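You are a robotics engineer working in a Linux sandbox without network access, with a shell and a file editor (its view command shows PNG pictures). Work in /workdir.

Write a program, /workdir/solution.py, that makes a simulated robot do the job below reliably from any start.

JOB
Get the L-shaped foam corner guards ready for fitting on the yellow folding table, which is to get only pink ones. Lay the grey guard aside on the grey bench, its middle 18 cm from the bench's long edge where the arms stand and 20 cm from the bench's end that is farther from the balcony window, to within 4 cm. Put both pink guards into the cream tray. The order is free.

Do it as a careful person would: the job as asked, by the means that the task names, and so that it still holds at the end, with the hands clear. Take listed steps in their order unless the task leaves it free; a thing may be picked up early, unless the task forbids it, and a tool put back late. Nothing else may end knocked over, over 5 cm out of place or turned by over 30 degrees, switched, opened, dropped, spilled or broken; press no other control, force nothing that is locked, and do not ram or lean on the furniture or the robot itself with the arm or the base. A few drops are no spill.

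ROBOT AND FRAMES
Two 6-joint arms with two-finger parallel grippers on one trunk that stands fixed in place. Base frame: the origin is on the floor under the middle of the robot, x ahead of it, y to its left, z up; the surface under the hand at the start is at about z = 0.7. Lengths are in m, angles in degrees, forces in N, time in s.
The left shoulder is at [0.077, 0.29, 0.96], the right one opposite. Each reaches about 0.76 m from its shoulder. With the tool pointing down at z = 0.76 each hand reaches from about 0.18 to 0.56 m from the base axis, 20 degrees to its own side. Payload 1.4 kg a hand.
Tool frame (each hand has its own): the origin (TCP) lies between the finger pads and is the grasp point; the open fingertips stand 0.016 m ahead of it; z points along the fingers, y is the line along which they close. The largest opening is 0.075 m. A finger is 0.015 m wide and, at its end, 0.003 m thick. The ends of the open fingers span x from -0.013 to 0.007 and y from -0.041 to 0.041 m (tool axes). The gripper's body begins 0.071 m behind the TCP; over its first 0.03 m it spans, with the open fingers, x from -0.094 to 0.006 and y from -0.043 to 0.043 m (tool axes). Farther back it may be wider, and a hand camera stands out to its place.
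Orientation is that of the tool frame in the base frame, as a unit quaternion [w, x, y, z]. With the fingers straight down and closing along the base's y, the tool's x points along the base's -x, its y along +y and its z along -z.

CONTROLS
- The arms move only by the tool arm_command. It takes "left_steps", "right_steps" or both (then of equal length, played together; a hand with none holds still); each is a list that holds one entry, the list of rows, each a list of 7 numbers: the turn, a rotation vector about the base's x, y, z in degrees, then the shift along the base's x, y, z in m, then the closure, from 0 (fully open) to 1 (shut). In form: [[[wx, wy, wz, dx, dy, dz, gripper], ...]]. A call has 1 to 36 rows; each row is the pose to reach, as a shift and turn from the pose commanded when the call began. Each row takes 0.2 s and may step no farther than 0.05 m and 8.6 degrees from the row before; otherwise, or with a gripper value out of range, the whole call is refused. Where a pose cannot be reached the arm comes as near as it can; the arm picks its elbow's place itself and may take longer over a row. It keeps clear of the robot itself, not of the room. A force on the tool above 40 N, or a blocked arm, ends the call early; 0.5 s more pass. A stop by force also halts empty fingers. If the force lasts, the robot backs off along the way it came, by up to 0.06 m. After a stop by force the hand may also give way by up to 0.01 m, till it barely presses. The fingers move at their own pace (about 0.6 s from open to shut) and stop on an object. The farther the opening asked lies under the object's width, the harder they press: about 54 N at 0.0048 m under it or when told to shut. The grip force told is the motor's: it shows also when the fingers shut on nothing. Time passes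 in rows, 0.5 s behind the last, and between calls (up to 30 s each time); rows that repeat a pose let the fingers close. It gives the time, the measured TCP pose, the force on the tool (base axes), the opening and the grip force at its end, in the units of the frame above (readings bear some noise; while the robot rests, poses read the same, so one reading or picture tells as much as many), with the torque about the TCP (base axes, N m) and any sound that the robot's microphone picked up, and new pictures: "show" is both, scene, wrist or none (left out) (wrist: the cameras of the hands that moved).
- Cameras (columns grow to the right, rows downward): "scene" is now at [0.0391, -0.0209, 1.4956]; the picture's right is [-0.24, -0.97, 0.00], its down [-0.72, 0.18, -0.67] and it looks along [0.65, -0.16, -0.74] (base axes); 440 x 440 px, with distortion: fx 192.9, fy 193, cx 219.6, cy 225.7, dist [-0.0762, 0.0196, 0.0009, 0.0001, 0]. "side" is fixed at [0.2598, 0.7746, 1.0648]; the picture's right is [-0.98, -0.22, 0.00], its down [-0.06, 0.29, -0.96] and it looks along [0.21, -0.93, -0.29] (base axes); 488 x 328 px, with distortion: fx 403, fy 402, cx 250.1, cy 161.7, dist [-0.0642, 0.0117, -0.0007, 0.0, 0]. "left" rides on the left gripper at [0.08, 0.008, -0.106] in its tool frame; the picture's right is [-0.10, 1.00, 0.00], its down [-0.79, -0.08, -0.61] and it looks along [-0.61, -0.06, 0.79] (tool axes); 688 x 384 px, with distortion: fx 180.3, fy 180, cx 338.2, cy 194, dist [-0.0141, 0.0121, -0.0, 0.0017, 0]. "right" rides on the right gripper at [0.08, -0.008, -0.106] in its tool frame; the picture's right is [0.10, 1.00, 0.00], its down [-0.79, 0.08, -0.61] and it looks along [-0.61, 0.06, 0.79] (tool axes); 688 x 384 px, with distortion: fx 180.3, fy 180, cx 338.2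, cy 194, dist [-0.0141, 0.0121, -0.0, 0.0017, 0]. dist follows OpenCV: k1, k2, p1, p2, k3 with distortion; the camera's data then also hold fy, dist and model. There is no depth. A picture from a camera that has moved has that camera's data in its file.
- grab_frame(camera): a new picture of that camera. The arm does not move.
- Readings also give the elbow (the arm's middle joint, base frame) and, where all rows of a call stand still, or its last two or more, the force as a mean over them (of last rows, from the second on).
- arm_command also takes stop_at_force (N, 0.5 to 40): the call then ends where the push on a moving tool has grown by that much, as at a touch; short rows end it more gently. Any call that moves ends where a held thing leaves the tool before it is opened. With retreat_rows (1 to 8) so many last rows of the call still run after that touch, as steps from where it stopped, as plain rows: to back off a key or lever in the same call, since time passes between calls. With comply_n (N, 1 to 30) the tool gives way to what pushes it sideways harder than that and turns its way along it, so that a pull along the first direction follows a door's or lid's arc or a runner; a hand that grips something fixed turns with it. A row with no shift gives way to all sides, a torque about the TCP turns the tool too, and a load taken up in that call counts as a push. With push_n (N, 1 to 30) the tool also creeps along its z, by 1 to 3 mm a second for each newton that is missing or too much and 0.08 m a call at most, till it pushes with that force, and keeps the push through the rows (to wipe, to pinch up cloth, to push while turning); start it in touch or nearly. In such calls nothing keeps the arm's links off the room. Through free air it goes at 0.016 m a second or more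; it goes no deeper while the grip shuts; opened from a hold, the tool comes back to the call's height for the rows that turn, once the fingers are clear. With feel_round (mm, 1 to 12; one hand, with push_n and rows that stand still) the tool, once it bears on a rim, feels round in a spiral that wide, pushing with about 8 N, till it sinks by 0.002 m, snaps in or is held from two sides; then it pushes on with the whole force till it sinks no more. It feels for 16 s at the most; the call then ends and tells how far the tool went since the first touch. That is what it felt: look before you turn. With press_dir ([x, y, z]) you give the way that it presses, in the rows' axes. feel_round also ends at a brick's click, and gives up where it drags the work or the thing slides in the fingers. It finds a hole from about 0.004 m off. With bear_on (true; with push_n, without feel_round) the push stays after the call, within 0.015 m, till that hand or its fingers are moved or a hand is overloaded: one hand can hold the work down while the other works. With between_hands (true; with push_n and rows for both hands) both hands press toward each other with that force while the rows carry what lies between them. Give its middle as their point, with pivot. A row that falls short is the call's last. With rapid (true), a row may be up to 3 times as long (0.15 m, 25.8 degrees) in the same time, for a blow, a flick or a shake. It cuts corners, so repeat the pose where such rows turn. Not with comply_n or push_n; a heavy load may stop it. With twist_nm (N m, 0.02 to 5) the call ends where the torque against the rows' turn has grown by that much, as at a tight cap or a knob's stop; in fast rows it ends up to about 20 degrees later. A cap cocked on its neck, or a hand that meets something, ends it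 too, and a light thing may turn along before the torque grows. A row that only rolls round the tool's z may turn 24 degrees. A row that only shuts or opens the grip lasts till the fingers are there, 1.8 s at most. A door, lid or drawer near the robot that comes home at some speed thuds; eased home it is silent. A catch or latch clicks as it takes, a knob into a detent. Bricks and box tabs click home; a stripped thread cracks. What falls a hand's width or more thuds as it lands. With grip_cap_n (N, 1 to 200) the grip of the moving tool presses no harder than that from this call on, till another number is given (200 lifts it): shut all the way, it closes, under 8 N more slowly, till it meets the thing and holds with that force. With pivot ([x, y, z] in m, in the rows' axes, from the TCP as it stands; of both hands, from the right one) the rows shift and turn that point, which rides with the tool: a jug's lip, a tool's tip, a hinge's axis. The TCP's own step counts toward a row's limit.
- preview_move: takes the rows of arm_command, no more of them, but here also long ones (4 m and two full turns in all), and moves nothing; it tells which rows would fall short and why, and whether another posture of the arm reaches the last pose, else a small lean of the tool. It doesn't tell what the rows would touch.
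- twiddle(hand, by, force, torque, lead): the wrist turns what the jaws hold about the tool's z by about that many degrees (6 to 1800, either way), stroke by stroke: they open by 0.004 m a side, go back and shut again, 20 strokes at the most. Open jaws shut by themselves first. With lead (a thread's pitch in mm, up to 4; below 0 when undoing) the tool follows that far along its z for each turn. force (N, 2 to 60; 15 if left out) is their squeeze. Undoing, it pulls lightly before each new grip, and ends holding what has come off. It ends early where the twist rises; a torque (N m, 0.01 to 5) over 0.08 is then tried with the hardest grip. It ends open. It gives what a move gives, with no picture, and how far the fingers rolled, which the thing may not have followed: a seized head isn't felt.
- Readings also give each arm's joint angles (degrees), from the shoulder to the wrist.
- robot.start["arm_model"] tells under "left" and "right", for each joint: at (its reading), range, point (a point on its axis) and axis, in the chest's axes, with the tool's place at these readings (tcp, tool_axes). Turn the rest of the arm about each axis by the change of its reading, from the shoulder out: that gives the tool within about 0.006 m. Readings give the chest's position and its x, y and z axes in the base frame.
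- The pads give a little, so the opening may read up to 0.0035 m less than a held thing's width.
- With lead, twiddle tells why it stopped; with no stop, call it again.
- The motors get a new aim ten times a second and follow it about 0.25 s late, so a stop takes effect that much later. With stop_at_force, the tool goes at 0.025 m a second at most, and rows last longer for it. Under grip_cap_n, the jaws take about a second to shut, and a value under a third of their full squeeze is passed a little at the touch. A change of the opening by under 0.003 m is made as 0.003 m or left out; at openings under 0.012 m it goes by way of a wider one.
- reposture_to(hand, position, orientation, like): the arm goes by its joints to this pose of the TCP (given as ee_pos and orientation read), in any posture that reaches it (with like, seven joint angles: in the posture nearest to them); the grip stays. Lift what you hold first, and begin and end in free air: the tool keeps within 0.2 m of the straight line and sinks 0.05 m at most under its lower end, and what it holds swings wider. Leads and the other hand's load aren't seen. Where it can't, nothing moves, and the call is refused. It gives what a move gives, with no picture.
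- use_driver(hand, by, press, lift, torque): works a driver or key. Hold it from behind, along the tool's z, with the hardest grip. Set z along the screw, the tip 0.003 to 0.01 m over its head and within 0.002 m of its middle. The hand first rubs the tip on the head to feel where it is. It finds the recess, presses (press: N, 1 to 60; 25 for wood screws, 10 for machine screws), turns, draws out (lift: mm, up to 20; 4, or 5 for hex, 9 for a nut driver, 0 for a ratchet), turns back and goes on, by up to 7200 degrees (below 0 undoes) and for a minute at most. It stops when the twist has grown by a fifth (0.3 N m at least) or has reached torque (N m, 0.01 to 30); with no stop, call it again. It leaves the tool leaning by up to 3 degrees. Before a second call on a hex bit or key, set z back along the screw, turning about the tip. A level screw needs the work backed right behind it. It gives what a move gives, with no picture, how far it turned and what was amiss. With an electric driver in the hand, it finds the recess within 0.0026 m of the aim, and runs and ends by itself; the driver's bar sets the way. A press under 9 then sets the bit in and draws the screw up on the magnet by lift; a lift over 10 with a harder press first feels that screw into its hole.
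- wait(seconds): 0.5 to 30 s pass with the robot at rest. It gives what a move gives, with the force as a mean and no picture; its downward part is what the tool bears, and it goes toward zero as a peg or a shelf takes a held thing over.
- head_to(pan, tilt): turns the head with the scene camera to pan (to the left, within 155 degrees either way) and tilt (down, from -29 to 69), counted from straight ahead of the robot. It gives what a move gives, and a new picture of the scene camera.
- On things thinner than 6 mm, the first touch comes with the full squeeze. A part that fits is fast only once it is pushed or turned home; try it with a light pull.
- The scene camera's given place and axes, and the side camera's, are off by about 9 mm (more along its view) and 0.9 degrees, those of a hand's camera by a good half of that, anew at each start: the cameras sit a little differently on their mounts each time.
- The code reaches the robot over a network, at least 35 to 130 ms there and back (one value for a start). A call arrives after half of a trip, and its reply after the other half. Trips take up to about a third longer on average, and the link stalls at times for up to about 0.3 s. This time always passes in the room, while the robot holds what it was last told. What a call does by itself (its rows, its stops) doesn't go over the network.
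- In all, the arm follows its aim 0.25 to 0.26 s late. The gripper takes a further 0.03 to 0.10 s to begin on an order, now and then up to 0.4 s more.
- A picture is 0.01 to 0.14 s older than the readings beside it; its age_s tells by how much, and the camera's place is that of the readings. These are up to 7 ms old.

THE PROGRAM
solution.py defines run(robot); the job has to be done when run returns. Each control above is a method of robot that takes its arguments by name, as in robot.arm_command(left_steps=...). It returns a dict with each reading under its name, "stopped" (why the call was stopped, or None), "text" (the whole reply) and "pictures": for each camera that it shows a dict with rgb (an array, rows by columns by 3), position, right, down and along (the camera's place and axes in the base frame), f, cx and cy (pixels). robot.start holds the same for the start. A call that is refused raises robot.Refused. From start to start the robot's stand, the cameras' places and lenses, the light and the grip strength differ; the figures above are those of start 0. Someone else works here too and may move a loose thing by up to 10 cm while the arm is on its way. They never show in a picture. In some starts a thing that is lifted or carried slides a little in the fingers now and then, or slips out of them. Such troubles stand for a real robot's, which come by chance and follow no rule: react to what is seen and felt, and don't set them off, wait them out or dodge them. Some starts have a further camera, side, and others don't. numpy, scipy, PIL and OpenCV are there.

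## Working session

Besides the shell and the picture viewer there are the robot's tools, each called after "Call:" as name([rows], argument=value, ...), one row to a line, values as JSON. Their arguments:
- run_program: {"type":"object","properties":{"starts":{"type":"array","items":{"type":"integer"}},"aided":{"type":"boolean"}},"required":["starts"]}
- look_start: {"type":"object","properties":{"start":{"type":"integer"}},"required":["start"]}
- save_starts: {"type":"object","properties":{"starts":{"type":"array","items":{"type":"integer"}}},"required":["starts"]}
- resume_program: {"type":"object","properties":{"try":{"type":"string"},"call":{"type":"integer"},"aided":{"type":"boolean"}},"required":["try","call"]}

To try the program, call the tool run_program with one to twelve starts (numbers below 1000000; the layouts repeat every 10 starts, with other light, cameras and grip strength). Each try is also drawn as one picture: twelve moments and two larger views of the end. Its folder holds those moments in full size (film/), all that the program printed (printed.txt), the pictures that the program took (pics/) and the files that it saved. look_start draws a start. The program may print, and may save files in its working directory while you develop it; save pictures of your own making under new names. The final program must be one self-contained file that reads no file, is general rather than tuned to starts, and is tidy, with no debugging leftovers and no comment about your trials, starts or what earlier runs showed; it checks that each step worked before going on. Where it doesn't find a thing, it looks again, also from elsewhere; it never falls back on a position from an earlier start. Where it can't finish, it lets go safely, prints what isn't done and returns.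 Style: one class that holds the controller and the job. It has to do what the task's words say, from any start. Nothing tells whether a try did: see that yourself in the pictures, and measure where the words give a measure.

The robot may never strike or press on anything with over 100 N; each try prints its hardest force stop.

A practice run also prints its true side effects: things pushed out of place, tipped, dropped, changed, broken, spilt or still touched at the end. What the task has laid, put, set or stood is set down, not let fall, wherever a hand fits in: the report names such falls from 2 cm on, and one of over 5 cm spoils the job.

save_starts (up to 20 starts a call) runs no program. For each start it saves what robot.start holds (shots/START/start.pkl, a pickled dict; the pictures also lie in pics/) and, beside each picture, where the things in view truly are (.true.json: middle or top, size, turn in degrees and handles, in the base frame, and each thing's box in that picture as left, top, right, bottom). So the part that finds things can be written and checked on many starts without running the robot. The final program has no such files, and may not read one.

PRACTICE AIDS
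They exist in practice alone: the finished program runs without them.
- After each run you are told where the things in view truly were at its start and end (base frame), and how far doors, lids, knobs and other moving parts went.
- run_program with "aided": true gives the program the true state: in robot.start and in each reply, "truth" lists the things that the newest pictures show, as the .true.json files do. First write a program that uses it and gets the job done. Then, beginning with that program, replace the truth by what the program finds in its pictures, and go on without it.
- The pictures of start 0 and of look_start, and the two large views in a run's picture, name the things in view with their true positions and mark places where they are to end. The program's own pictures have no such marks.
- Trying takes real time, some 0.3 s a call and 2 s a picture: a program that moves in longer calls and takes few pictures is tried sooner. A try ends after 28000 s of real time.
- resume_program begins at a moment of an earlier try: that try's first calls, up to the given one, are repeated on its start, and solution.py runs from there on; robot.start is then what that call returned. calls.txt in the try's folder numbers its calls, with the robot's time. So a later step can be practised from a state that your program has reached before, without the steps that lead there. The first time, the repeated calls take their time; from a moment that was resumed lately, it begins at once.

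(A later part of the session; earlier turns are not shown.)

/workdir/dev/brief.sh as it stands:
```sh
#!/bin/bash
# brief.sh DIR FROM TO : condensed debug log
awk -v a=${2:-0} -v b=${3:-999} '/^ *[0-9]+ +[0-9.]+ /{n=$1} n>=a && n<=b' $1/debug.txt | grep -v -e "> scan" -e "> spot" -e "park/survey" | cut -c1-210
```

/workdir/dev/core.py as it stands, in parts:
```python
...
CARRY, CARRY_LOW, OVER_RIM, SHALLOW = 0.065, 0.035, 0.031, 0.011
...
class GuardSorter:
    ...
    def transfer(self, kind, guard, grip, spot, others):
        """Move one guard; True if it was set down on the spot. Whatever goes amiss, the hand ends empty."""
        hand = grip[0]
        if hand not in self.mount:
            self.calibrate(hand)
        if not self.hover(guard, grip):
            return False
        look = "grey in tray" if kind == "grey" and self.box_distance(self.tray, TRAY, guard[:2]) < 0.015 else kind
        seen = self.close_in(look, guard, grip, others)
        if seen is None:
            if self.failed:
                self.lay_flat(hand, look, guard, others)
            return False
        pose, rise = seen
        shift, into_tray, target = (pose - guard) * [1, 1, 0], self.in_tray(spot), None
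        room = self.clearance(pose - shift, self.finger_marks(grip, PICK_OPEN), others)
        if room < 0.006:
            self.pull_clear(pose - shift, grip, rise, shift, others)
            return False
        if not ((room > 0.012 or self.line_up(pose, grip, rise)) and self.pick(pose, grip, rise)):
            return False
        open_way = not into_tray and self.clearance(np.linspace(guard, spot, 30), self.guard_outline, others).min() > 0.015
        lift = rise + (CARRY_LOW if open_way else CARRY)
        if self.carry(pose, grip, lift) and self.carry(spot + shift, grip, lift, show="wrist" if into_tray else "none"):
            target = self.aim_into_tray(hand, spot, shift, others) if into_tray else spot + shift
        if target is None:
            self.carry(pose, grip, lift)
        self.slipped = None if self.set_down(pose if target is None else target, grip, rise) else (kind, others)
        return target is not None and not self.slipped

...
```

```bash
cd /workdir && sed -n 460,620p dev/core.py
```

```text
        quality, pose, view, shape = max(fits, key=lambda fit: fit[0])
        if quality < 0.5:
            return None
        root, tip = max((self.stand(pose, leg).reshape(2, -1, 3).mean(1) for leg in shape), key=lambda ends: ends[1, 2])
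        held, turn = 0.25 * root + 0.75 * tip, np.arctan2(tip[1] - root[1], tip[0] - root[0]) - np.pi / 4
        place = held[:2] - self.to_world([0, 0, turn], GRIP_AT[None])[0]
        return np.r_[place, turn], view["rise"] + max(held[2] - TOP - TALL / 2, OVER_RIM)

    def sight_tray(self, hand, guess, held, others):
        """The tray's pose as this hand has to aim at it while it holds a guard, or None if it is not near the guess."""
        view = self.without(self.hand_view(hand), others)
        lifted = self.tool(hand)[0][2] - TOP - GRIP_HEIGHT
        view = self.masked(view, ~self.silhouette(view, [part + lifted * UP for part in self.guard_shape], held, 8))
        outline = self.outline(view, self.box_shape(TRAY, RIM), "tray")
        fits = [self.scan(view, guess + [x, y, 0], outline, (0.01, 0.01, 0.04, 0.005, 0.04, 0.04))
                for x in (0, -0.055, 0.055) for y in (0, -0.055, 0.055)]
        quality, pose, _ = fits[0]
        rival = max((fit[0] for fit in fits if self.apart(fit[1], pose) > 0.02), default=0)
        return pose if quality > max(0.6, rival) and self.apart(pose, guess) < 0.03 else None

    # Reach

    @staticmethod
    def arm_geometry(start, hand):
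        model = start["arm_model"][hand]
        point, axis = np.array(model["point"]) + start["chest position"], np.array(model["axis"])
        wrist = point[5] + axis[5] * ((point[6] - point[5]) @ axis[5])
        fore, link = point[4] - point[3], wrist - point[4]
        bend = np.arccos(fore @ link / np.linalg.norm(fore) / np.linalg.norm(link))
        return dict(
            base=np.r_[point[0, :2], point[1, 2]], shoulder=np.linalg.norm(point[1, :2] - point[0, :2]),
            upper=np.linalg.norm(point[3] - point[1]), fore=np.linalg.norm(fore), link=np.linalg.norm(link),
            wrist=np.array(model["tool_axes"]) @ (wrist - start["chest position"] - model["tcp"]),
            bend=bend + np.radians(model["range"][4][1] - model["at"][4]), roll=np.radians(model["range"][6][1]))

    @staticmethod
    def tool_axes(heading, lean):
        heading, lean = np.broadcast_arrays(heading, np.radians(lean))
        ahead = np.stack([np.cos(heading), np.sin(heading), np.zeros(heading.shape)], -1)
        c, s = np.cos(lean)[..., None], np.sin(lean)[..., None]
        return np.stack([-c * ahead - s * UP, np.cross(UP, ahead), s * ahead - c * UP], -1)

    def grip_pose(self, pose, grip, lift=0):
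        _, leg, flip, lean = grip
        xy = self.to_world(pose, (GRIP_AT * [1, leg])[None])[..., 0, :]
        place = np.concatenate([xy, np.full(xy.shape[:-1] + (1,), TOP + GRIP_HEIGHT + lift)], -1)
        return place, self.tool_axes(pose[..., 2] + leg * np.pi / 4 + flip * np.pi, lean)

    def reach_margin(self, hand, place, axes):
        """How far, in metres or their like, the arm stays from its full stretch and its wrist's limits."""
        arm = self.arms[hand]
        wrist = place + axes @ arm["wrist"] - arm["base"]
        radius = np.linalg.norm(wrist[..., :2], axis=-1)
        out = wrist * [1, 1, 0] / radius[..., None]
        pitch = np.arctan2(axes[..., 2, 2], (axes[..., 2] * out).sum(-1))
        ahead = radius - arm["shoulder"] - arm["link"] * np.cos(pitch)
        rise = wrist[..., 2] - arm["link"] * np.sin(pitch)
        span = np.hypot(ahead, rise)
        corner = np.arccos(np.clip((span ** 2 + arm["fore"] ** 2 - arm["upper"] ** 2) / (2 * span * arm["fore"]), -1, 1))
        bend = np.arctan2(rise, ahead) - corner - pitch
        side = np.cross(UP, out)
        roll = np.arctan2((axes[..., 0] * side).sum(-1), (axes[..., 1] * side).sum(-1))
        return np.minimum.reduce([arm["upper"] + arm["fore"] - 0.006 - span, span - 0.2,
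                                  0.15 * (arm["bend"] - bend), 0.1 * (arm["roll"] - np.abs(roll))])

    def grip_margin(self, pose, grip):
        return np.minimum(*[self.reach_margin(grip[0], *self.grip_pose(pose, grip, lift)) for lift in (0, CARRY)])

    # Planning

    def clearance(self, poses, points, others):
        spots = self.to_world(poses, points)
        gaps = [self.wall_distance(self.tray, poses, spots)] + [self.guard_distance(other, spots) for other in others]
        return np.minimum.reduce(gaps).min(-1)

    def pose_grid(self, frame, xs, ys, turns=24):
        grid = np.stack(np.meshgrid(xs, ys, np.arange(turns) * 2 * np.pi / turns), -1).reshape(-1, 3)
        return np.c_[self.to_world(frame, grid[:, :2]), grid[:, 2] + frame[2]]

    def tray_spots(self, others):
        """Free poses in the tray and their merit; the first guard keeps to one side to leave room."""
        poses = self.pose_grid(self.tray, np.arange(-0.045, 0.046, 0.005), np.arange(-0.055, 0.056, 0.005))
        room = self.clearance(poses, self.guard_outline, others)
        keep = (self.box_distance(self.tray, TRAY, self.to_world(poses, self.guard_outline)).max(-1) < 0) & (room > 0.004)
        first = not any(self.in_tray(other) for other in others)
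        merit = 4 * np.minimum(room, 0.015) + (0.6 * self.apart(poses, self.tray) if first else np.minimum(room, 0.03))
        return poses[keep], merit[keep]

    def bench_spots(self, poses, others):
        outline = self.to_world(poses, self.guard_outline)
        room = np.minimum.reduce([self.clearance(poses, self.guard_outline, others),
                                  self.box_distance(self.tray, TRAY, outline).min(-1),
                                  -self.box_distance(self.bench, BENCH, outline).max(-1) - 0.015])
        return poses[room > 0.005], room[room > 0.005]

    def relay_spots(self, guard, others):
        grid = self.pose_grid(self.bench, np.arange(-0.09, 0.091, 0.015), np.arange(-0.5, 0.5, 0.02), 12)
        poses, room = self.bench_spots(grid, others)
        return poses, np.minimum(room, 0.04) - 0.02 * self.apart(poses, guard)

    def aside_spots(self, others):
        offsets = np.arange(-0.025, 0.026, 0.005)
        poses, room = self.bench_spots(self.pose_grid(self.aside(), offsets, offsets), others)
        miss = self.apart(poses, self.aside())
        keep = miss < ASIDE_TOLERANCE - 0.002
        return poses[keep], 2 * (np.minimum(room, 0.015) - miss)[keep]

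    def finger_marks(self, grip, gap, depth=1.0):
        """Where the fingers stand round a guard, in its frame, with this share of their tapered ends let down."""
        place, axes = self.grip_pose(np.zeros(3), grip)
        finger = np.vstack([FINGERTIP[:3], FINGERTIP[:3] + depth * (FINGERTIP[3:] - FINGERTIP[:3])]) + [0, gap / 2, 0]
        return (place + np.vstack([finger, finger * [1, -1, 1]]) @ axes.T)[:, :2]

    def ease(self, poses, grip, gap, others):
        """Merit of a grip at these poses: reach to spare and room for the fingers."""
        room = self.clearance(poses, self.finger_marks(grip, gap), others)
        reach = self.grip_margin(poses, grip)
        return np.where(reach > 0, np.minimum(reach, 0.025) + 2 * np.minimum(room, 0.015), -np.inf)

    def pick_ease(self, poses, grip, others):
        cost = LEAN_COST[grip[3]] + 0.005 * grip[2] + 0.02 * self.failed[1:].count(grip[:2])
        return self.ease(poses, grip, PICK_OPEN, others) - cost

    def best_spot(self, spots, grip, guard, others):
        poses, merit = spots
        if not len(poses):
            return -np.inf, None
        turn = self.turned(poses, guard)
        score = np.where(turn < 1.9, merit + self.ease(poses, grip, DROP_OPEN, others) - 0.004 * turn, -np.inf)
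        return score.max(), poses[score.argmax()]

    def best_move(self, guard, spots, grips, others):
        """The best way to set a guard on one of the spots with a single grip, as (merit, grip, spot)."""
        moves = [(-np.inf, None, None)]
        for grip in grips:
            ease = self.pick_ease(guard, grip, others)
            if np.isfinite(ease):
                merit, spot = self.best_spot(spots, grip, guard, others)
                moves.append((ease + merit, grip, spot))
        return max(moves, key=lambda move: move[0])

    def plan(self, guard, spots, others):
        """A grip and where to set the guard down: on one of the spots, or on the way there for a better grip."""
        direct = self.best_move(guard, spots, self.grips, others)
        poses, merit = self.relay_spots(guard, others)
        onward = np.max([self.pick_ease(poses, grip, others) + self.best_spot(spots, grip, guard, others)[0] for grip in self.grips], 0)
        if direct[0] < onward.max() - 0.035:
            better = onward > direct[0] + 0.02
            relay = self.best_move(guard, (poses[better], (onward + merit)[better]), self.grips, others)
            if np.isfinite(relay[0]):
                return relay[1:]
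        return direct[1:]

    # Motion

    def tool(self, hand):
        w, x, y, z = self.reading[hand + "_orientation"]
        return np.array(self.reading[hand + "_ee_pos"]), Rotation.from_quat([x, y, z, w]).as_matrix()

    def move(self, hand, path, step, **options):
        """Go through the (place, axes) of path in steps of this length; False if the move was stopped."""
```

```bash
cd /workdir && cat runs/027_start14143/calls.txt | cut -c1-160; cat runs/027_start14143/printed.txt; for r in 028 029 030 031 032 033; do echo == $r; ls runs/${r}_start14143; cat runs/${r}_start14143/printed.txt | head; done
```

```text
1 2.8 s arm_command
2 5.6 s arm_command
3 6.9 s head_to
4 13.3 s arm_command
5 15.7 s arm_command
6 16.9 s arm_command
7 19.1 s arm_command
8 21.0 s arm_command
9 22.0 s arm_command
10 25.9 s arm_command
11 27.3 s arm_command
12 30.5 s arm_command
13 32.1 s arm_command
14 33.1 s arm_command
15 37.3 s arm_command
16 38.3 s head_to
17 43.7 s arm_command
18 44.9 s arm_command
19 47.0 s arm_command
20 49.0 s arm_command
21 50.0 s arm_command
22 54.0 s arm_command
23 55.7 s arm_command
24 56.9 s arm_command
25 58.1 s arm_command
26 59.1 s arm_command
27 60.5 s arm_command
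28 62.2 s arm_command
29 65.0 s arm_command
30 66.1 s head_to
31 74.1 s arm_command
32 76.4 s arm_command
33 77.6 s arm_command
34 79.7 s arm_command
35 81.7 s arm_command
36 82.7 s arm_command
37 86.6 s arm_command
38 88.0 s arm_command
39 90.2 s arm_command
40 92.9 s arm_command
41 94.5 s arm_command
42 95.9 s arm_command
43 97.7 s arm_command
44 101.6 s arm_command
45 102.7 s head_to
46 109.8 s arm_command
47 111.0 s arm_command
48 113.1 s arm_command
49 115.0 s arm_command
50 116.0 s arm_command
51 119.9 s arm_command
52 121.3 s arm_command
53 125.5 s arm_command
54 128.3 s arm_command
55 129.9 s arm_command
56 130.9 s arm_command
57 132.3 s arm_command
58 134.1 s arm_command
59 139.4 s arm_command
60 140.5 s head_to
Done: the grey guard lies aside and both pink guards are in the tray.
== 028
calls.txt
film
film.png
printed.txt
solution.py
[30.5, [0.5023, -0.2753, 0.7888], [-2.1, 0.1, -0.8], 0.0027, 0.1, 'stopped in row 10 (right hand): the held thing left the tool; the commanded pose is now the measured one']
== 029
calls.txt
film
film.png
printed.txt
solution.py
[53.0, [0.468, -0.2352, 0.7201], [-1.1, 0.2, -0.8], 0.0176, 0.0, None]
== 030
calls.txt
film
film.png
printed.txt
solution.py
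[55.6, [0.5012, -0.2252, 0.7612], [-4.1, -2.2, 0.6], 0.0, 16.7, None]
== 031
calls.txt
film
film.png
printed.txt
solution.py
[57.8, [0.5013, -0.2242, 0.7236], [0.5, -0.8, 1.1], 0.0, 16.7, None]
== 032
calls.txt
debug.txt
events.pkl
film
film.png
log.pkl
pics
printed.txt
solution.py
Not done: the pink guard at [0.51 0.28] is not in its place.
== 033
calls.txt
debug.txt
events.pkl
film
film.png
log.pkl
pics
printed.txt
solution.py
Not done: the pink guard at [0.51 0.28] is not in its place.
```

```bash
cd /workdir && cat > /tmp/pre.py <<'EOF'

ROUNDS = 1
_init = GuardSorter.__init__
def _init2(self, robot):
    _init(self, robot)
    self.slipped = ("grey", [])
GuardSorter.__init__ = _init2
EOF
cat dev/core.py /tmp/pre.py dev/wrap.py > solution.py; diff <(sed -n 1,2000p runs/033_start14143/solution.py) solution.py | head -40
```

```text
880a881,887
> ROUNDS = 1
> _init = GuardSorter.__init__
> def _init2(self, robot):
>     _init(self, robot)
>     self.slipped = ("grey", [])
> GuardSorter.__init__ = _init2
> 
964,966d970
< 
< ROUNDS = 1
< CARRY_LOW = CARRY
```

Call:
resume_program(try="027_start14143", call=12)

```text
start 14143: the program ran to its end; ended at 69 s after 18 calls; force stops 0; side effects: spare guard was dropped, not set down; spare corner guard was let fall 6 cm into its place; picture: runs/034_start14143/film.png
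truly, at the start (base frame, m): spare corner guard middle [0.512, -0.08, 0.719], turned -90.0 degrees; grey bench top [0.465, 0.105, 0.7], turned -90.0 degrees; corner guard middle [0.492, 0.12, 0.717], turned -90.0 degrees; guard tray middle [0.49, -0.08, 0.717], turned -90.0 degrees; corner guard middle [0.512, 0.28, 0.717], turned -90.0 degrees
truly, at the end (base frame, m): spare corner guard middle [0.503, -0.298, 0.717], turned -84.0 degrees; grey bench top [0.465, 0.105, 0.7], turned -90.0 degrees; corner guard middle [0.492, 0.12, 0.717], turned -90.0 degrees; guard tray middle [0.49, -0.08, 0.717], turned -90.0 degrees; corner guard middle [0.512, 0.28, 0.717], turned -90.0 degrees
truly, parts that move: spray bottle trigger turns from 0 (shut) to 20 (open) degrees: -0 at the start, -0 to -0 on the way, -0 at the end
Not done: the pink guard at [0.49 0.12] is not in its place; the pink guard at [0.51 0.28] is not in its place.
```

```bash
cd /workdir && bash dev/brief.sh runs/034_start14143 0 99
```

```text
  3   36.7 head_to {'pan': -8, 'tilt': 55}
      > survey bench [0.4744 0.0936 -0.3] tray [0.4993 -0.0880 -0.8] grey [0.5310 -0.3074 -5.5] pinks ([0.5041 0.1136 -1.2], [0.5236 0.2727 -0.7]) offset [0. 0. 0.]
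      > next_move (grey, [0.5310 -0.3074 -5.5], (right, 1, 0, 25), [0.5071 -0.3116 -0.3])
  4   42.9 calibrate/transfer    right  [ 0.4209 -0.1002  0.9061] [-3.8, -2.4, -0.5] 0.0668 0.1 
      > calibrate [-2.3  1.   0.2]
  5   45.1 hover/transfer        right  [ 0.4937 -0.2849  0.8529] [-5.2, 0.4, -0.4] 0.0668 0.0 
  6   46.3 hover/transfer        right  [ 0.5204 -0.2843  0.8132] [-3.2, 0.5, 0.6] 0.0668 0.0 
      > sight_guard guess [0.5310 -0.3074 -5.5] -> ([0.5198 -0.2992 -8.8], -0.000)
  7   48.4 close_in/transfer     right  [ 0.5349 -0.2755  0.7629] [-4.9, -0.8, 1.6] 0.0668 0.0 
      > sight_guard guess [0.5198 -0.2992 -8.8] -> ([0.5183 -0.2963 -8.8], 0.001)
  8   50.3 pick/transfer         right  [ 0.5383 -0.2733  0.7294] [-0.1, -0.8, 1.1] 0.0668 0.1 
  9   51.3 pick/transfer         right  [ 0.529  -0.2729  0.7223] [1.2, -0.4, 0.4] 0.0668 0.1 
 10   55.4 set_gap/pick          right  [ 0.5288 -0.2726  0.7219] [-1.9, -0.3, 0.9] 0.0275 6.8 
      > pick True aim [ 0.5326 -0.2731  0.7256]
 11   57.1 carry/transfer        right  [ 0.5271 -0.2728  0.758 ] [-0.9, -0.5, -2.2] 0.0248 5.1 
 12   58.3 carry/transfer        right  [ 0.5029 -0.2736  0.7601] [6.0, 0.1, -1.2] 0.0239 6.3 
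 13   59.5 set_down/transfer     right  [ 0.5074 -0.2753  0.7447] [-1.3, 1.3, 0.5] 0.0237 6.1 
 14   60.7 set_down/transfer     right  [ 0.5071 -0.2754  0.7265] [-0.6, 0.8, 1.5] 0.0237 5.9 
 15   62.0 set_gap/let_go        right  [ 0.5065 -0.2756  0.7252] [1.5, 0.9, 0.9] 0.0458 0.1 
      > transfer slipped False
 18   69.1 head_to {'pan': -8, 'tilt': 55}
      > survey bench [0.4629 0.1008 -0.3] tray [0.4885 -0.0804 -0.6] grey [0.5013 -0.2991 6.0] pinks ([0.4937 0.1219 -1.8], [0.5138 0.2815 0.1]) offset [-11.   8.   0.]
```

```bash
cd /workdir && (cat dev/core.py /tmp/pre.py; echo "CARRY_LOW = CARRY"; cat dev/wrap.py) > solution.py
```

```text
(no output)
```

Call:
resume_program(try="027_start14143", call=12)

```text
start 14143: the program ran to its end; ended at 52 s after 8 calls; force stops 0; side effects: spare corner guard was let fall 4 cm into its place; picture: runs/035_start14143/film.png
truly, at the start (base frame, m): spare corner guard middle [0.512, -0.08, 0.719], turned -90.0 degrees; grey bench top [0.465, 0.105, 0.7], turned -90.0 degrees; corner guard middle [0.492, 0.12, 0.717], turned -90.0 degrees; guard tray middle [0.49, -0.08, 0.717], turned -90.0 degrees; corner guard middle [0.512, 0.28, 0.717], turned -90.0 degrees
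truly, at the end (base frame, m): spare corner guard middle [0.508, -0.229, 0.726], turned -103.0 degrees; grey bench top [0.465, 0.105, 0.7], turned -90.0 degrees; corner guard middle [0.492, 0.12, 0.717], turned -90.0 degrees; guard tray middle [0.49, -0.08, 0.717], turned -90.0 degrees; corner guard middle [0.512, 0.28, 0.717], turned -90.0 degrees
truly, parts that move: spray bottle trigger turns from 0 (shut) to 20 (open) degrees: -0 at the start, -0 to -0 on the way, -0 at the end
Not done: the grey guard at [ 0.54 -0.25] is not in its place; the pink guard at [0.5  0.11] is not in its place; the pink guard at [0.52 0.27] is not in its place; a guard that slipped was not set down anew.
```

```bash
cd /workdir && bash dev/brief.sh runs/035_start14143 0 99; cat runs/035_start14143/calls.txt
```

```text
  3   36.2 head_to {'pan': -8, 'tilt': 55}
      > survey bench [0.4745 0.0934 -0.3] tray [0.4996 -0.0880 -0.8] grey [0.5452 -0.2459 219.4] pinks ([0.5041 0.1137 -0.8], [0.5237 0.2726 -0.6]) offset [0. 0. 0.]
      > next_move (grey, [0.5452 -0.2459 219.4], (right, 1, 0, 20), [0.5071 -0.3118 224.7])
  4   42.4 calibrate/transfer    right  [ 0.4234 -0.1014  0.9017] [-3.0, -2.6, -0.6] 0.0664 0.0 
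      > calibrate [-2.5  0.9  0.2]
  5   46.5 hover/transfer        right  [ 0.5038 -0.2749  0.8488] [-1.8, -1.9, 0.1] 0.0664 0.1 
  6   47.7 hover/transfer        right  [ 0.531  -0.2729  0.8095] [-7.4, -0.6, 0.0] 0.0664 0.0 
      > sight_guard guess [0.5452 -0.2459 219.4] -> None
      > transfer slipped True
  8   52.3 head_to {'pan': -8, 'tilt': 55}
      > survey bench [0.4741 0.0921 -0.3] tray [0.4994 -0.0886 -0.8] grey [0.5442 -0.2462 220.5] pinks ([0.5034 0.1128 -0.6], [0.5241 0.2724 -0.2]) offset [0. 0. 0.]
1 2.8 s arm_command
2 5.6 s arm_command
3 6.9 s head_to
4 13.3 s arm_command
5 15.7 s arm_command
6 16.9 s arm_command
7 19.1 s arm_command
8 21.0 s arm_command
9 22.0 s arm_command
10 25.9 s arm_command
11 27.3 s arm_command
12 30.0 s arm_command
13 31.0 s arm_command
14 35.2 s arm_command
15 36.2 s head_to
16 42.4 s arm_command
17 46.5 s arm_command
18 47.7 s arm_command
19 51.2 s arm_command
20 52.3 s head_to
```

View /workdir/runs/035_start14143/film.png

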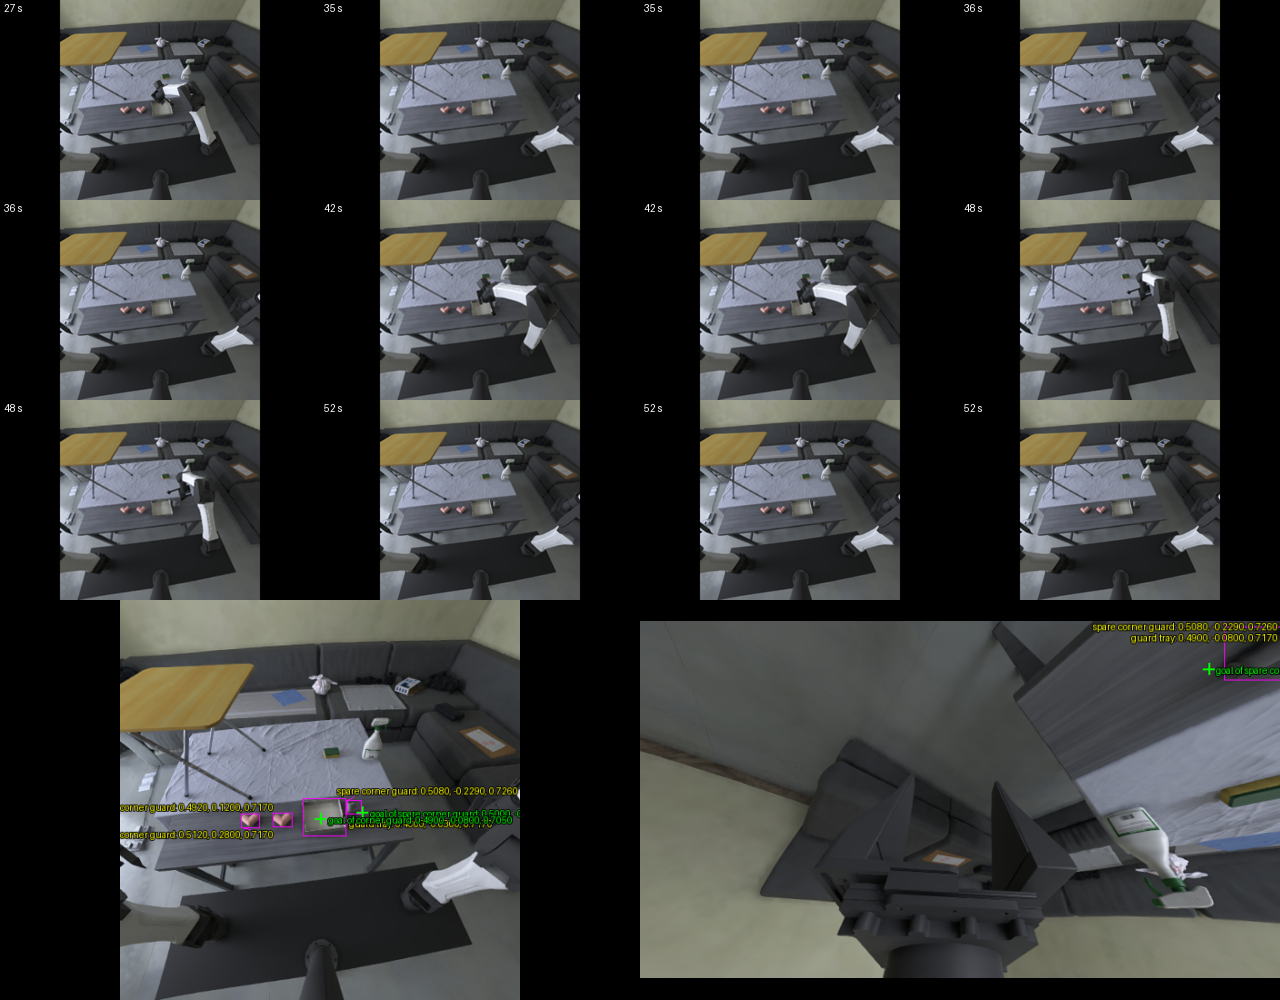

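```bash
cd /workdir && python - <<'EOF'
p='dev/core.py'
s=open(p).read()
old='''        lift = rise + (CARRY_LOW if open_way else CARRY)
'''
new='''        lift = rise + (CARRY_LOW if open_way and not self.slipped else CARRY)
'''
assert old in s
open(p,'w').write(s.replace(old,new))
EOF
sed -i '/^ROUNDS = 1/d' /tmp/pre.py; cat /tmp/pre.py; cat dev/core.py /tmp/pre.py dev/wrap.py > solution.py
```

```text
_init = GuardSorter.__init__
def _init2(self, robot):
    _init(self, robot)
    self.slipped = ("grey", [])
GuardSorter.__init__ = _init2
```

Call:
resume_program(try="034_start14143", call=15)

```text
start 14143: the program ran to its end; ended at 146 s after 45 calls; force stops 0; side effects: none; picture: runs/036_start14143/film.png
truly, at the start (base frame, m): spare corner guard middle [0.512, -0.08, 0.719], turned -90.0 degrees; grey bench top [0.465, 0.105, 0.7], turned -90.0 degrees; corner guard middle [0.492, 0.12, 0.717], turned -90.0 degrees; guard tray middle [0.49, -0.08, 0.717], turned -90.0 degrees; corner guard middle [0.512, 0.28, 0.717], turned -90.0 degrees
truly, at the end (base frame, m): spare corner guard middle [0.498, -0.307, 0.717], turned -145.0 degrees; grey bench top [0.465, 0.105, 0.7], turned -90.0 degrees; corner guard middle [0.452, -0.037, 0.719], turned -45.0 degrees; guard tray middle [0.49, -0.08, 0.717], turned -90.0 degrees; corner guard middle [0.46, -0.116, 0.719], turned -148.0 degrees
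truly, parts that move: inner table legs turns from 0 (shut) to 60 (open) degrees: -0 at the start, -0 to -0 on the way, -0 at the end
Done: the grey guard lies aside and both pink guards are in the tray.
```

```bash
cd /workdir && bash dev/brief.sh runs/036_start14143 0 20; head -16 runs/036_start14143/calls.txt
```

```text
  2   38.4 head_to {'pan': -8, 'tilt': 55}
      > survey bench [0.4746 0.0934 -0.3] tray [0.4991 -0.0883 -1.1] grey [0.4846 -0.1079 120.6] pinks ([0.5042 0.1130 0.3], [0.5246 0.2728 -0.5]) offset [0. 0. 0.]
      > next_move (grey, [0.4846 -0.1079 120.6], (right, -1, 0, 25), [0.5073 -0.3118 119.7])
  3   44.5 calibrate/transfer    right  [ 0.42   -0.1032  0.903 ] [-2.2, -2.3, 0.1] 0.0664 0.2 
      > calibrate [-2.4  0.8  0.5]
  4   47.9 hover/transfer        right  [ 0.454  -0.109   0.8497] [-5.0, -0.7, -0.5] 0.0664 0.1 
  5   49.0 hover/transfer        right  [ 0.4797 -0.0972  0.8107] [-4.9, -3.5, 0.5] 0.0664 0.1 
      > sight_guard guess [0.4846 -0.1079 120.6] -> ([0.4730 -0.1003 119.2], -0.001)
  6   51.2 close_in/transfer     right  [ 0.4904 -0.079   0.7622] [-2.9, -1.8, 0.4] 0.0664 0.1 
      > sight_guard guess [0.4730 -0.1003 119.2] -> ([0.4730 -0.0991 120.3], -0.001)
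  7   53.1 pick/transfer         right  [ 0.493  -0.0768  0.7254] [-6.1, -2.5, 2.8] 0.0664 0.0 
  8   57.2 set_gap/pick          right  [ 0.4931 -0.0755  0.7253] [-3.9, -2.3, 1.5] 0.0271 5.2 
      > pick True aim [ 0.4894 -0.0772  0.7243]
  9   58.6 carry/transfer        right  [ 0.4843 -0.0805  0.7824] [-1.3, 0.0, -1.3] 0.0246 4.6 
 10   61.2 carry/transfer        right  [ 0.5118 -0.2827  0.7952] [-3.8, 0.2, 0.6] 0.0233 5.0 
 11   62.4 set_down/transfer     right  [ 0.5146 -0.2818  0.7721] [-2.8, 0.5, 1.7] 0.0233 4.9 
 12   64.0 set_down/transfer     right  [ 0.5127 -0.2816  0.7244] [-0.8, 0.8, 2.1] 0.0233 5.0 
 13   65.4 set_gap/let_go        right  [ 0.5125 -0.2818  0.7237] [-0.6, 0.0, 1.2] 0.0464 0.0 
      > transfer slipped False
 16   73.2 head_to {'pan': -8, 'tilt': 55}
      > survey bench [0.4625 0.1009 -0.3] tray [0.4875 -0.0808 -0.8] grey [0.4945 -0.3044 118.4] pinks ([0.4928 0.1214 -0.7], [0.5127 0.2813 -1.3]) offset [-12.   8.   0.]
      > next_move (pink, [0.4928 0.1214 -0.7], (left, -1, 0, 25), [0.4481 -0.0402 44.2])
 17   81.5 calibrate/transfer    left   [0.4099 0.1013 0.901 ] [-3.7, 2.3, 0.0] 0.0659 0.1 
      > calibrate [ 2.7  3.3 -4.2]
 18   83.8 hover/transfer        left   [0.4558 0.1166 0.8475] [-4.5, 1.5, -0.6] 0.0659 0.0 
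 19   85.0 hover/transfer        left   [0.4817 0.1047 0.8085] [-4.9, 2.1, 0.5] 0.0659 0.1 
      > sight_guard guess [0.4928 0.1214 -0.7] -> ([0.4913 0.1230 1.2], -0.001)
 20   87.1 close_in/transfer     left   [0.5032 0.0968 0.7615] [-4.6, 1.4, 0.8] 0.0659 0.1 
      > sight_guard guess [0.4913 0.1230 1.2] -> ([0.4913 0.1224 1.0], -0.001)
1 2.8 s arm_command
2 5.6 s arm_command
3 6.9 s head_to
4 13.3 s arm_command
5 15.7 s arm_command
6 16.9 s arm_command
7 19.1 s arm_command
8 21.0 s arm_command
9 22.0 s arm_command
10 25.9 s arm_command
11 27.3 s arm_command
12 29.6 s arm_command
13 30.6 s arm_command
14 34.9 s arm_command
15 35.9 s head_to
16 37.4 s arm_command
```

```bash
cd /workdir && cat dev/core.py dev/wrap.py > solution.py
```

```text
(no output)
```

Call:
run_program(starts=[14143,27181,31410])

```text
start 14143: the program ran to its end; ended at 116 s after 48 calls; force stops 0; side effects: none; picture: runs/037_start14143/film.png
truly, at the start (base frame, m): spare corner guard middle [0.512, -0.08, 0.719], turned -90.0 degrees; grey bench top [0.465, 0.105, 0.7], turned -90.0 degrees; corner guard middle [0.492, 0.12, 0.717], turned -90.0 degrees; guard tray middle [0.49, -0.08, 0.717], turned -90.0 degrees; corner guard middle [0.512, 0.28, 0.717], turned -90.0 degrees
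truly, at the end (base frame, m): spare corner guard middle [0.499, -0.297, 0.717], turned -83.0 degrees; grey bench top [0.465, 0.105, 0.7], turned -90.0 degrees; corner guard middle [0.455, -0.037, 0.719], turned -46.0 degrees; guard tray middle [0.49, -0.08, 0.717], turned -90.0 degrees; corner guard middle [0.454, -0.111, 0.719], turned -146.0 degrees
truly, parts that move: spray bottle trigger turns from 0 (shut) to 20 (open) degrees: -0 at the start, -0 to -0 on the way, -0 at the end; inner table legs turns from 0 (shut) to 60 (open) degrees: -0 at the start, -0 to -0 on the way, -0 at the end
Done: the grey guard lies aside and both pink guards are in the tray.

start 27181: the program ran to its end; ended at 142 s after 59 calls; force stops 0; side effects: none; picture: runs/037_start27181/film.png
truly, at the start (base frame, m): spare corner guard middle [0.562, -0.08, 0.719], turned -90.0 degrees; grey bench top [0.515, 0.105, 0.7], turned -90.0 degrees; corner guard middle [0.542, 0.12, 0.717], turned -90.0 degrees; guard tray middle [0.54, -0.08, 0.717], turned -90.0 degrees; corner guard middle [0.562, 0.28, 0.717], turned -90.0 degrees
truly, at the end (base frame, m): spare corner guard middle [0.54, -0.299, 0.717], turned -89.0 degrees; grey bench top [0.515, 0.105, 0.7], turned -90.0 degrees; corner guard middle [0.497, -0.042, 0.719], turned -131.0 degrees; guard tray middle [0.54, -0.08, 0.717], turned -90.0 degrees; corner guard middle [0.57, -0.098, 0.719], turned -89.0 degrees
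truly, parts that move: inner table legs turns from 0 (shut) to 60 (open) degrees: -0 at the start, -0 to -0 on the way, -0 at the end
Done: the grey guard lies aside and both pink guards are in the tray.

start 31410: the program ran to its end; ended at 113 s after 48 calls; force stops 0; side effects: none; picture: runs/037_start31410/film.png
truly, at the start (base frame, m): spare corner guard middle [0.512, -0.08, 0.719], turned -90.0 degrees; grey bench top [0.465, 0.105, 0.7], turned -90.0 degrees; corner guard middle [0.492, 0.12, 0.717], turned -90.0 degrees; guard tray middle [0.49, -0.08, 0.717], turned -90.0 degrees; corner guard middle [0.512, 0.28, 0.717], turned -90.0 degrees
truly, at the end (base frame, m): spare corner guard middle [0.504, -0.298, 0.717], turned -93.0 degrees; grey bench top [0.465, 0.105, 0.7], turned -90.0 degrees; corner guard middle [0.452, -0.031, 0.719], turned -52.0 degrees; guard tray middle [0.485, -0.08, 0.717], turned -89.0 degrees; corner guard middle [0.458, -0.113, 0.719], turned -164.0 degrees
truly, parts that move: spray bottle trigger turns from 0 (shut) to 20 (open) degrees: -0 at the start, -0 to -0 on the way, -0 at the end; inner table legs turns from 0 (shut) to 60 (open) degrees: -0 at the start, -0 to -0 on the way, -0 at the end
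Done: the grey guard lies aside and both pink guards are in the tray.
```

```bash
cd /workdir && grep -c "left the tool" runs/037_start*/debug.txt; cat > /tmp/one.py <<'EOF'

_open = GuardSorter.open_moves
GuardSorter.open_moves = lambda self: [m for m in _open(self) if m[0] == "grey"]
EOF
cat dev/core.py /tmp/pre.py /tmp/one.py dev/wrap.py > solution.py
```

```text
runs/037_start14143/debug.txt:0
runs/037_start27181/debug.txt:0
runs/037_start31410/debug.txt:0
```

Call:
resume_program(try="027_start14143", call=12)

```text
start 14143: the program ran to its end; ended at 71 s after 19 calls; force stops 0; side effects: spare guard was dropped, not set down; spare corner guard was let fall 6 cm into its place; picture: runs/038_start14143/film.png
truly, at the start (base frame, m): spare corner guard middle [0.512, -0.08, 0.719], turned -90.0 degrees; grey bench top [0.465, 0.105, 0.7], turned -90.0 degrees; corner guard middle [0.492, 0.12, 0.717], turned -90.0 degrees; guard tray middle [0.49, -0.08, 0.717], turned -90.0 degrees; corner guard middle [0.512, 0.28, 0.717], turned -90.0 degrees
truly, at the end (base frame, m): spare corner guard middle [0.5, -0.297, 0.717], turned -84.0 degrees; grey bench top [0.465, 0.105, 0.7], turned -90.0 degrees; corner guard middle [0.492, 0.12, 0.717], turned -90.0 degrees; guard tray middle [0.49, -0.08, 0.717], turned -90.0 degrees; corner guard middle [0.512, 0.28, 0.717], turned -90.0 degrees
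truly, parts that move: spray bottle trigger turns from 0 (shut) to 20 (open) degrees: -0 at the start, -0 to -0 on the way, -0 at the end
Done: the grey guard lies aside and both pink guards are in the tray.
```

```bash
cd /workdir && bash dev/brief.sh runs/038_start14143 0 99; head -16 runs/038_start14143/calls.txt; ls runs/038_start14143/pics
```

```text
  3   36.7 head_to {'pan': -8, 'tilt': 55}
      > survey bench [0.4746 0.0934 -0.3] tray [0.4999 -0.0882 -0.8] grey [0.5253 -0.3061 -6.1] pinks ([0.5044 0.1135 -1.2], [0.5239 0.2727 -0.7]) offset [0. 0. 0.]
      > next_move (grey, [0.5253 -0.3061 -6.1], (right, 1, 0, 25), [0.5073 -0.3118 -0.3])
  4   43.0 calibrate/transfer    right  [ 0.4205 -0.1005  0.9058] [-3.9, -2.3, -0.6] 0.0668 0.1 
      > calibrate [-2.3  0.9  0.2]
  5   45.2 hover/transfer        right  [ 0.4876 -0.2838  0.8526] [-4.1, 0.2, -0.2] 0.0668 0.0 
  6   46.4 hover/transfer        right  [ 0.5142 -0.2828  0.8124] [-4.4, 0.2, -0.5] 0.0668 0.1 
      > sight_guard guess [0.5253 -0.3061 -6.1] -> ([0.5135 -0.2972 -10.7], 0.000)
  7   48.5 close_in/transfer     right  [ 0.5299 -0.2745  0.7643] [-4.4, -0.3, 1.7] 0.0668 0.0 
      > sight_guard guess [0.5135 -0.2972 -10.7] -> ([0.5122 -0.2952 -10.4], 0.001)
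  8   50.5 pick/transfer         right  [ 0.532  -0.2721  0.7278] [-1.7, -0.6, 1.1] 0.0668 0.1 
  9   51.5 pick/transfer         right  [ 0.5238 -0.2722  0.7222] [2.7, -0.3, -1.2] 0.0668 0.1 
 10   55.6 set_gap/pick          right  [ 0.5224 -0.273   0.7207] [2.6, -0.8, -0.1] 0.0275 6.2 
      > pick True aim [ 0.5272 -0.2724  0.7257]
 11   57.5 carry/transfer        right  [ 0.5234 -0.2722  0.789 ] [-1.0, -0.6, -1.9] 0.0248 4.6 
 12   58.8 carry/transfer        right  [ 0.5037 -0.2741  0.791 ] [8.4, 1.1, -3.0] 0.0212 15.2 
 13   60.0 set_down/transfer     right  [ 0.5085 -0.275   0.7761] [-0.1, 1.4, 0.4] 0.0195 5.7 
 14   61.6 set_down/transfer     right  [ 0.507  -0.2748  0.7304] [0.1, 1.3, 3.2] 0.0195 5.7 
 15   62.6 set_down/transfer     right  [ 0.5099 -0.2741  0.7282] [-0.2, 1.1, 3.7] 0.0197 6.7 
 16   64.0 set_gap/let_go        right  [ 0.5071 -0.2746  0.7235] [0.2, 1.1, 1.7] 0.0458 0.0 
      > transfer slipped False
 19   71.3 head_to {'pan': -8, 'tilt': 55}
      > survey bench [0.4623 0.1018 -0.3] tray [0.4874 -0.0797 -0.6] grey [0.4970 -0.2971 6.5] pinks ([0.4929 0.1226 -0.6], [0.5121 0.2819 -0.6]) offset [-12.   9.   0.]
      > next_move None
1 2.8 s arm_command
2 5.6 s arm_command
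3 6.9 s head_to
4 13.3 s arm_command
5 15.7 s arm_command
6 16.9 s arm_command
7 19.1 s arm_command
8 21.0 s arm_command
9 22.0 s arm_command
10 25.9 s arm_command
11 27.3 s arm_command
12 29.9 s arm_command
13 31.4 s arm_command
14 35.6 s arm_command
15 36.7 s head_to
16 43.0 s arm_command
022_scene.json
022_scene.png
023_right.json
023_right.png
026_right.json
026_right.png
027_right.json
027_right.png
043_scene.json
043_scene.png
```

```bash
cd /workdir && cp dev/final_v7.py dev/core.py && cp dev/core.py solution.py && python - <<'EOF'
import glob,pickle,numpy as np
for d in sorted(glob.glob('runs/*/log.pkl')):
    try: log=pickle.load(open(d,'rb'))
    except Exception as e: continue
    if 'truth' not in log[0][1]: continue
    n=0
    for tag,r,_ in log:
        if tag.startswith('carry') and r.get('truth'):
            for t in r['truth']:
                if 'corner guard' in t['name'] and t.get('centre',[0,0,0])[2]>0.735:
                    n+=1
                    h='left' if r['left_opening']<0.04 else 'right'
                    print(d[5:22],tag,np.round(r[h+'_ee_pos'],3),r[h+'_opening'],t['centre'],t.get('tilt'))
EOF
```

```text
Traceback (most recent call last):
  File "<stdin>", line 7, in <module>
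ValueError: not enough values to unpack (expected 3, got 2)
```

```bash
cd /workdir && cat > dev/t40.py <<'EOF'
import glob,pickle,numpy as np
first=True
for d in sorted(glob.glob('runs/*/log.pkl')):
    try: log=pickle.load(open(d,'rb'))
    except Exception as e: continue
    if 'truth' not in log[0][1]: continue
    for e in log:
        tag,r=e[0],e[1]
        if r.get('truth') and min(r['left_opening'],r['right_opening'])<0.035:
            for t in r['truth']:
                if 'corner guard' in t['name'] and t.get('centre',[0,0,0])[2]>0.735:
                    if first: print(t); first=False
                    h='left' if r['left_opening']<0.04 else 'right'
                    print(d[5:20],tag,np.round(r[h+'_ee_pos'],3),r[h+'_opening'],t['centre'],t.get('tilt'), round(r[h+'_ee_pos'][2]-t['centre'][2],4))
EOF
python dev/t40.py | head -90
```

```text
Traceback (most recent call last):
  File "/workdir/dev/t40.py", line 9, in <module>
    if r.get('truth') and min(r['left_opening'],r['right_opening'])<0.035:
                              ~^^^^^^^^^^^^^^^^
KeyError: 'left_opening'
```

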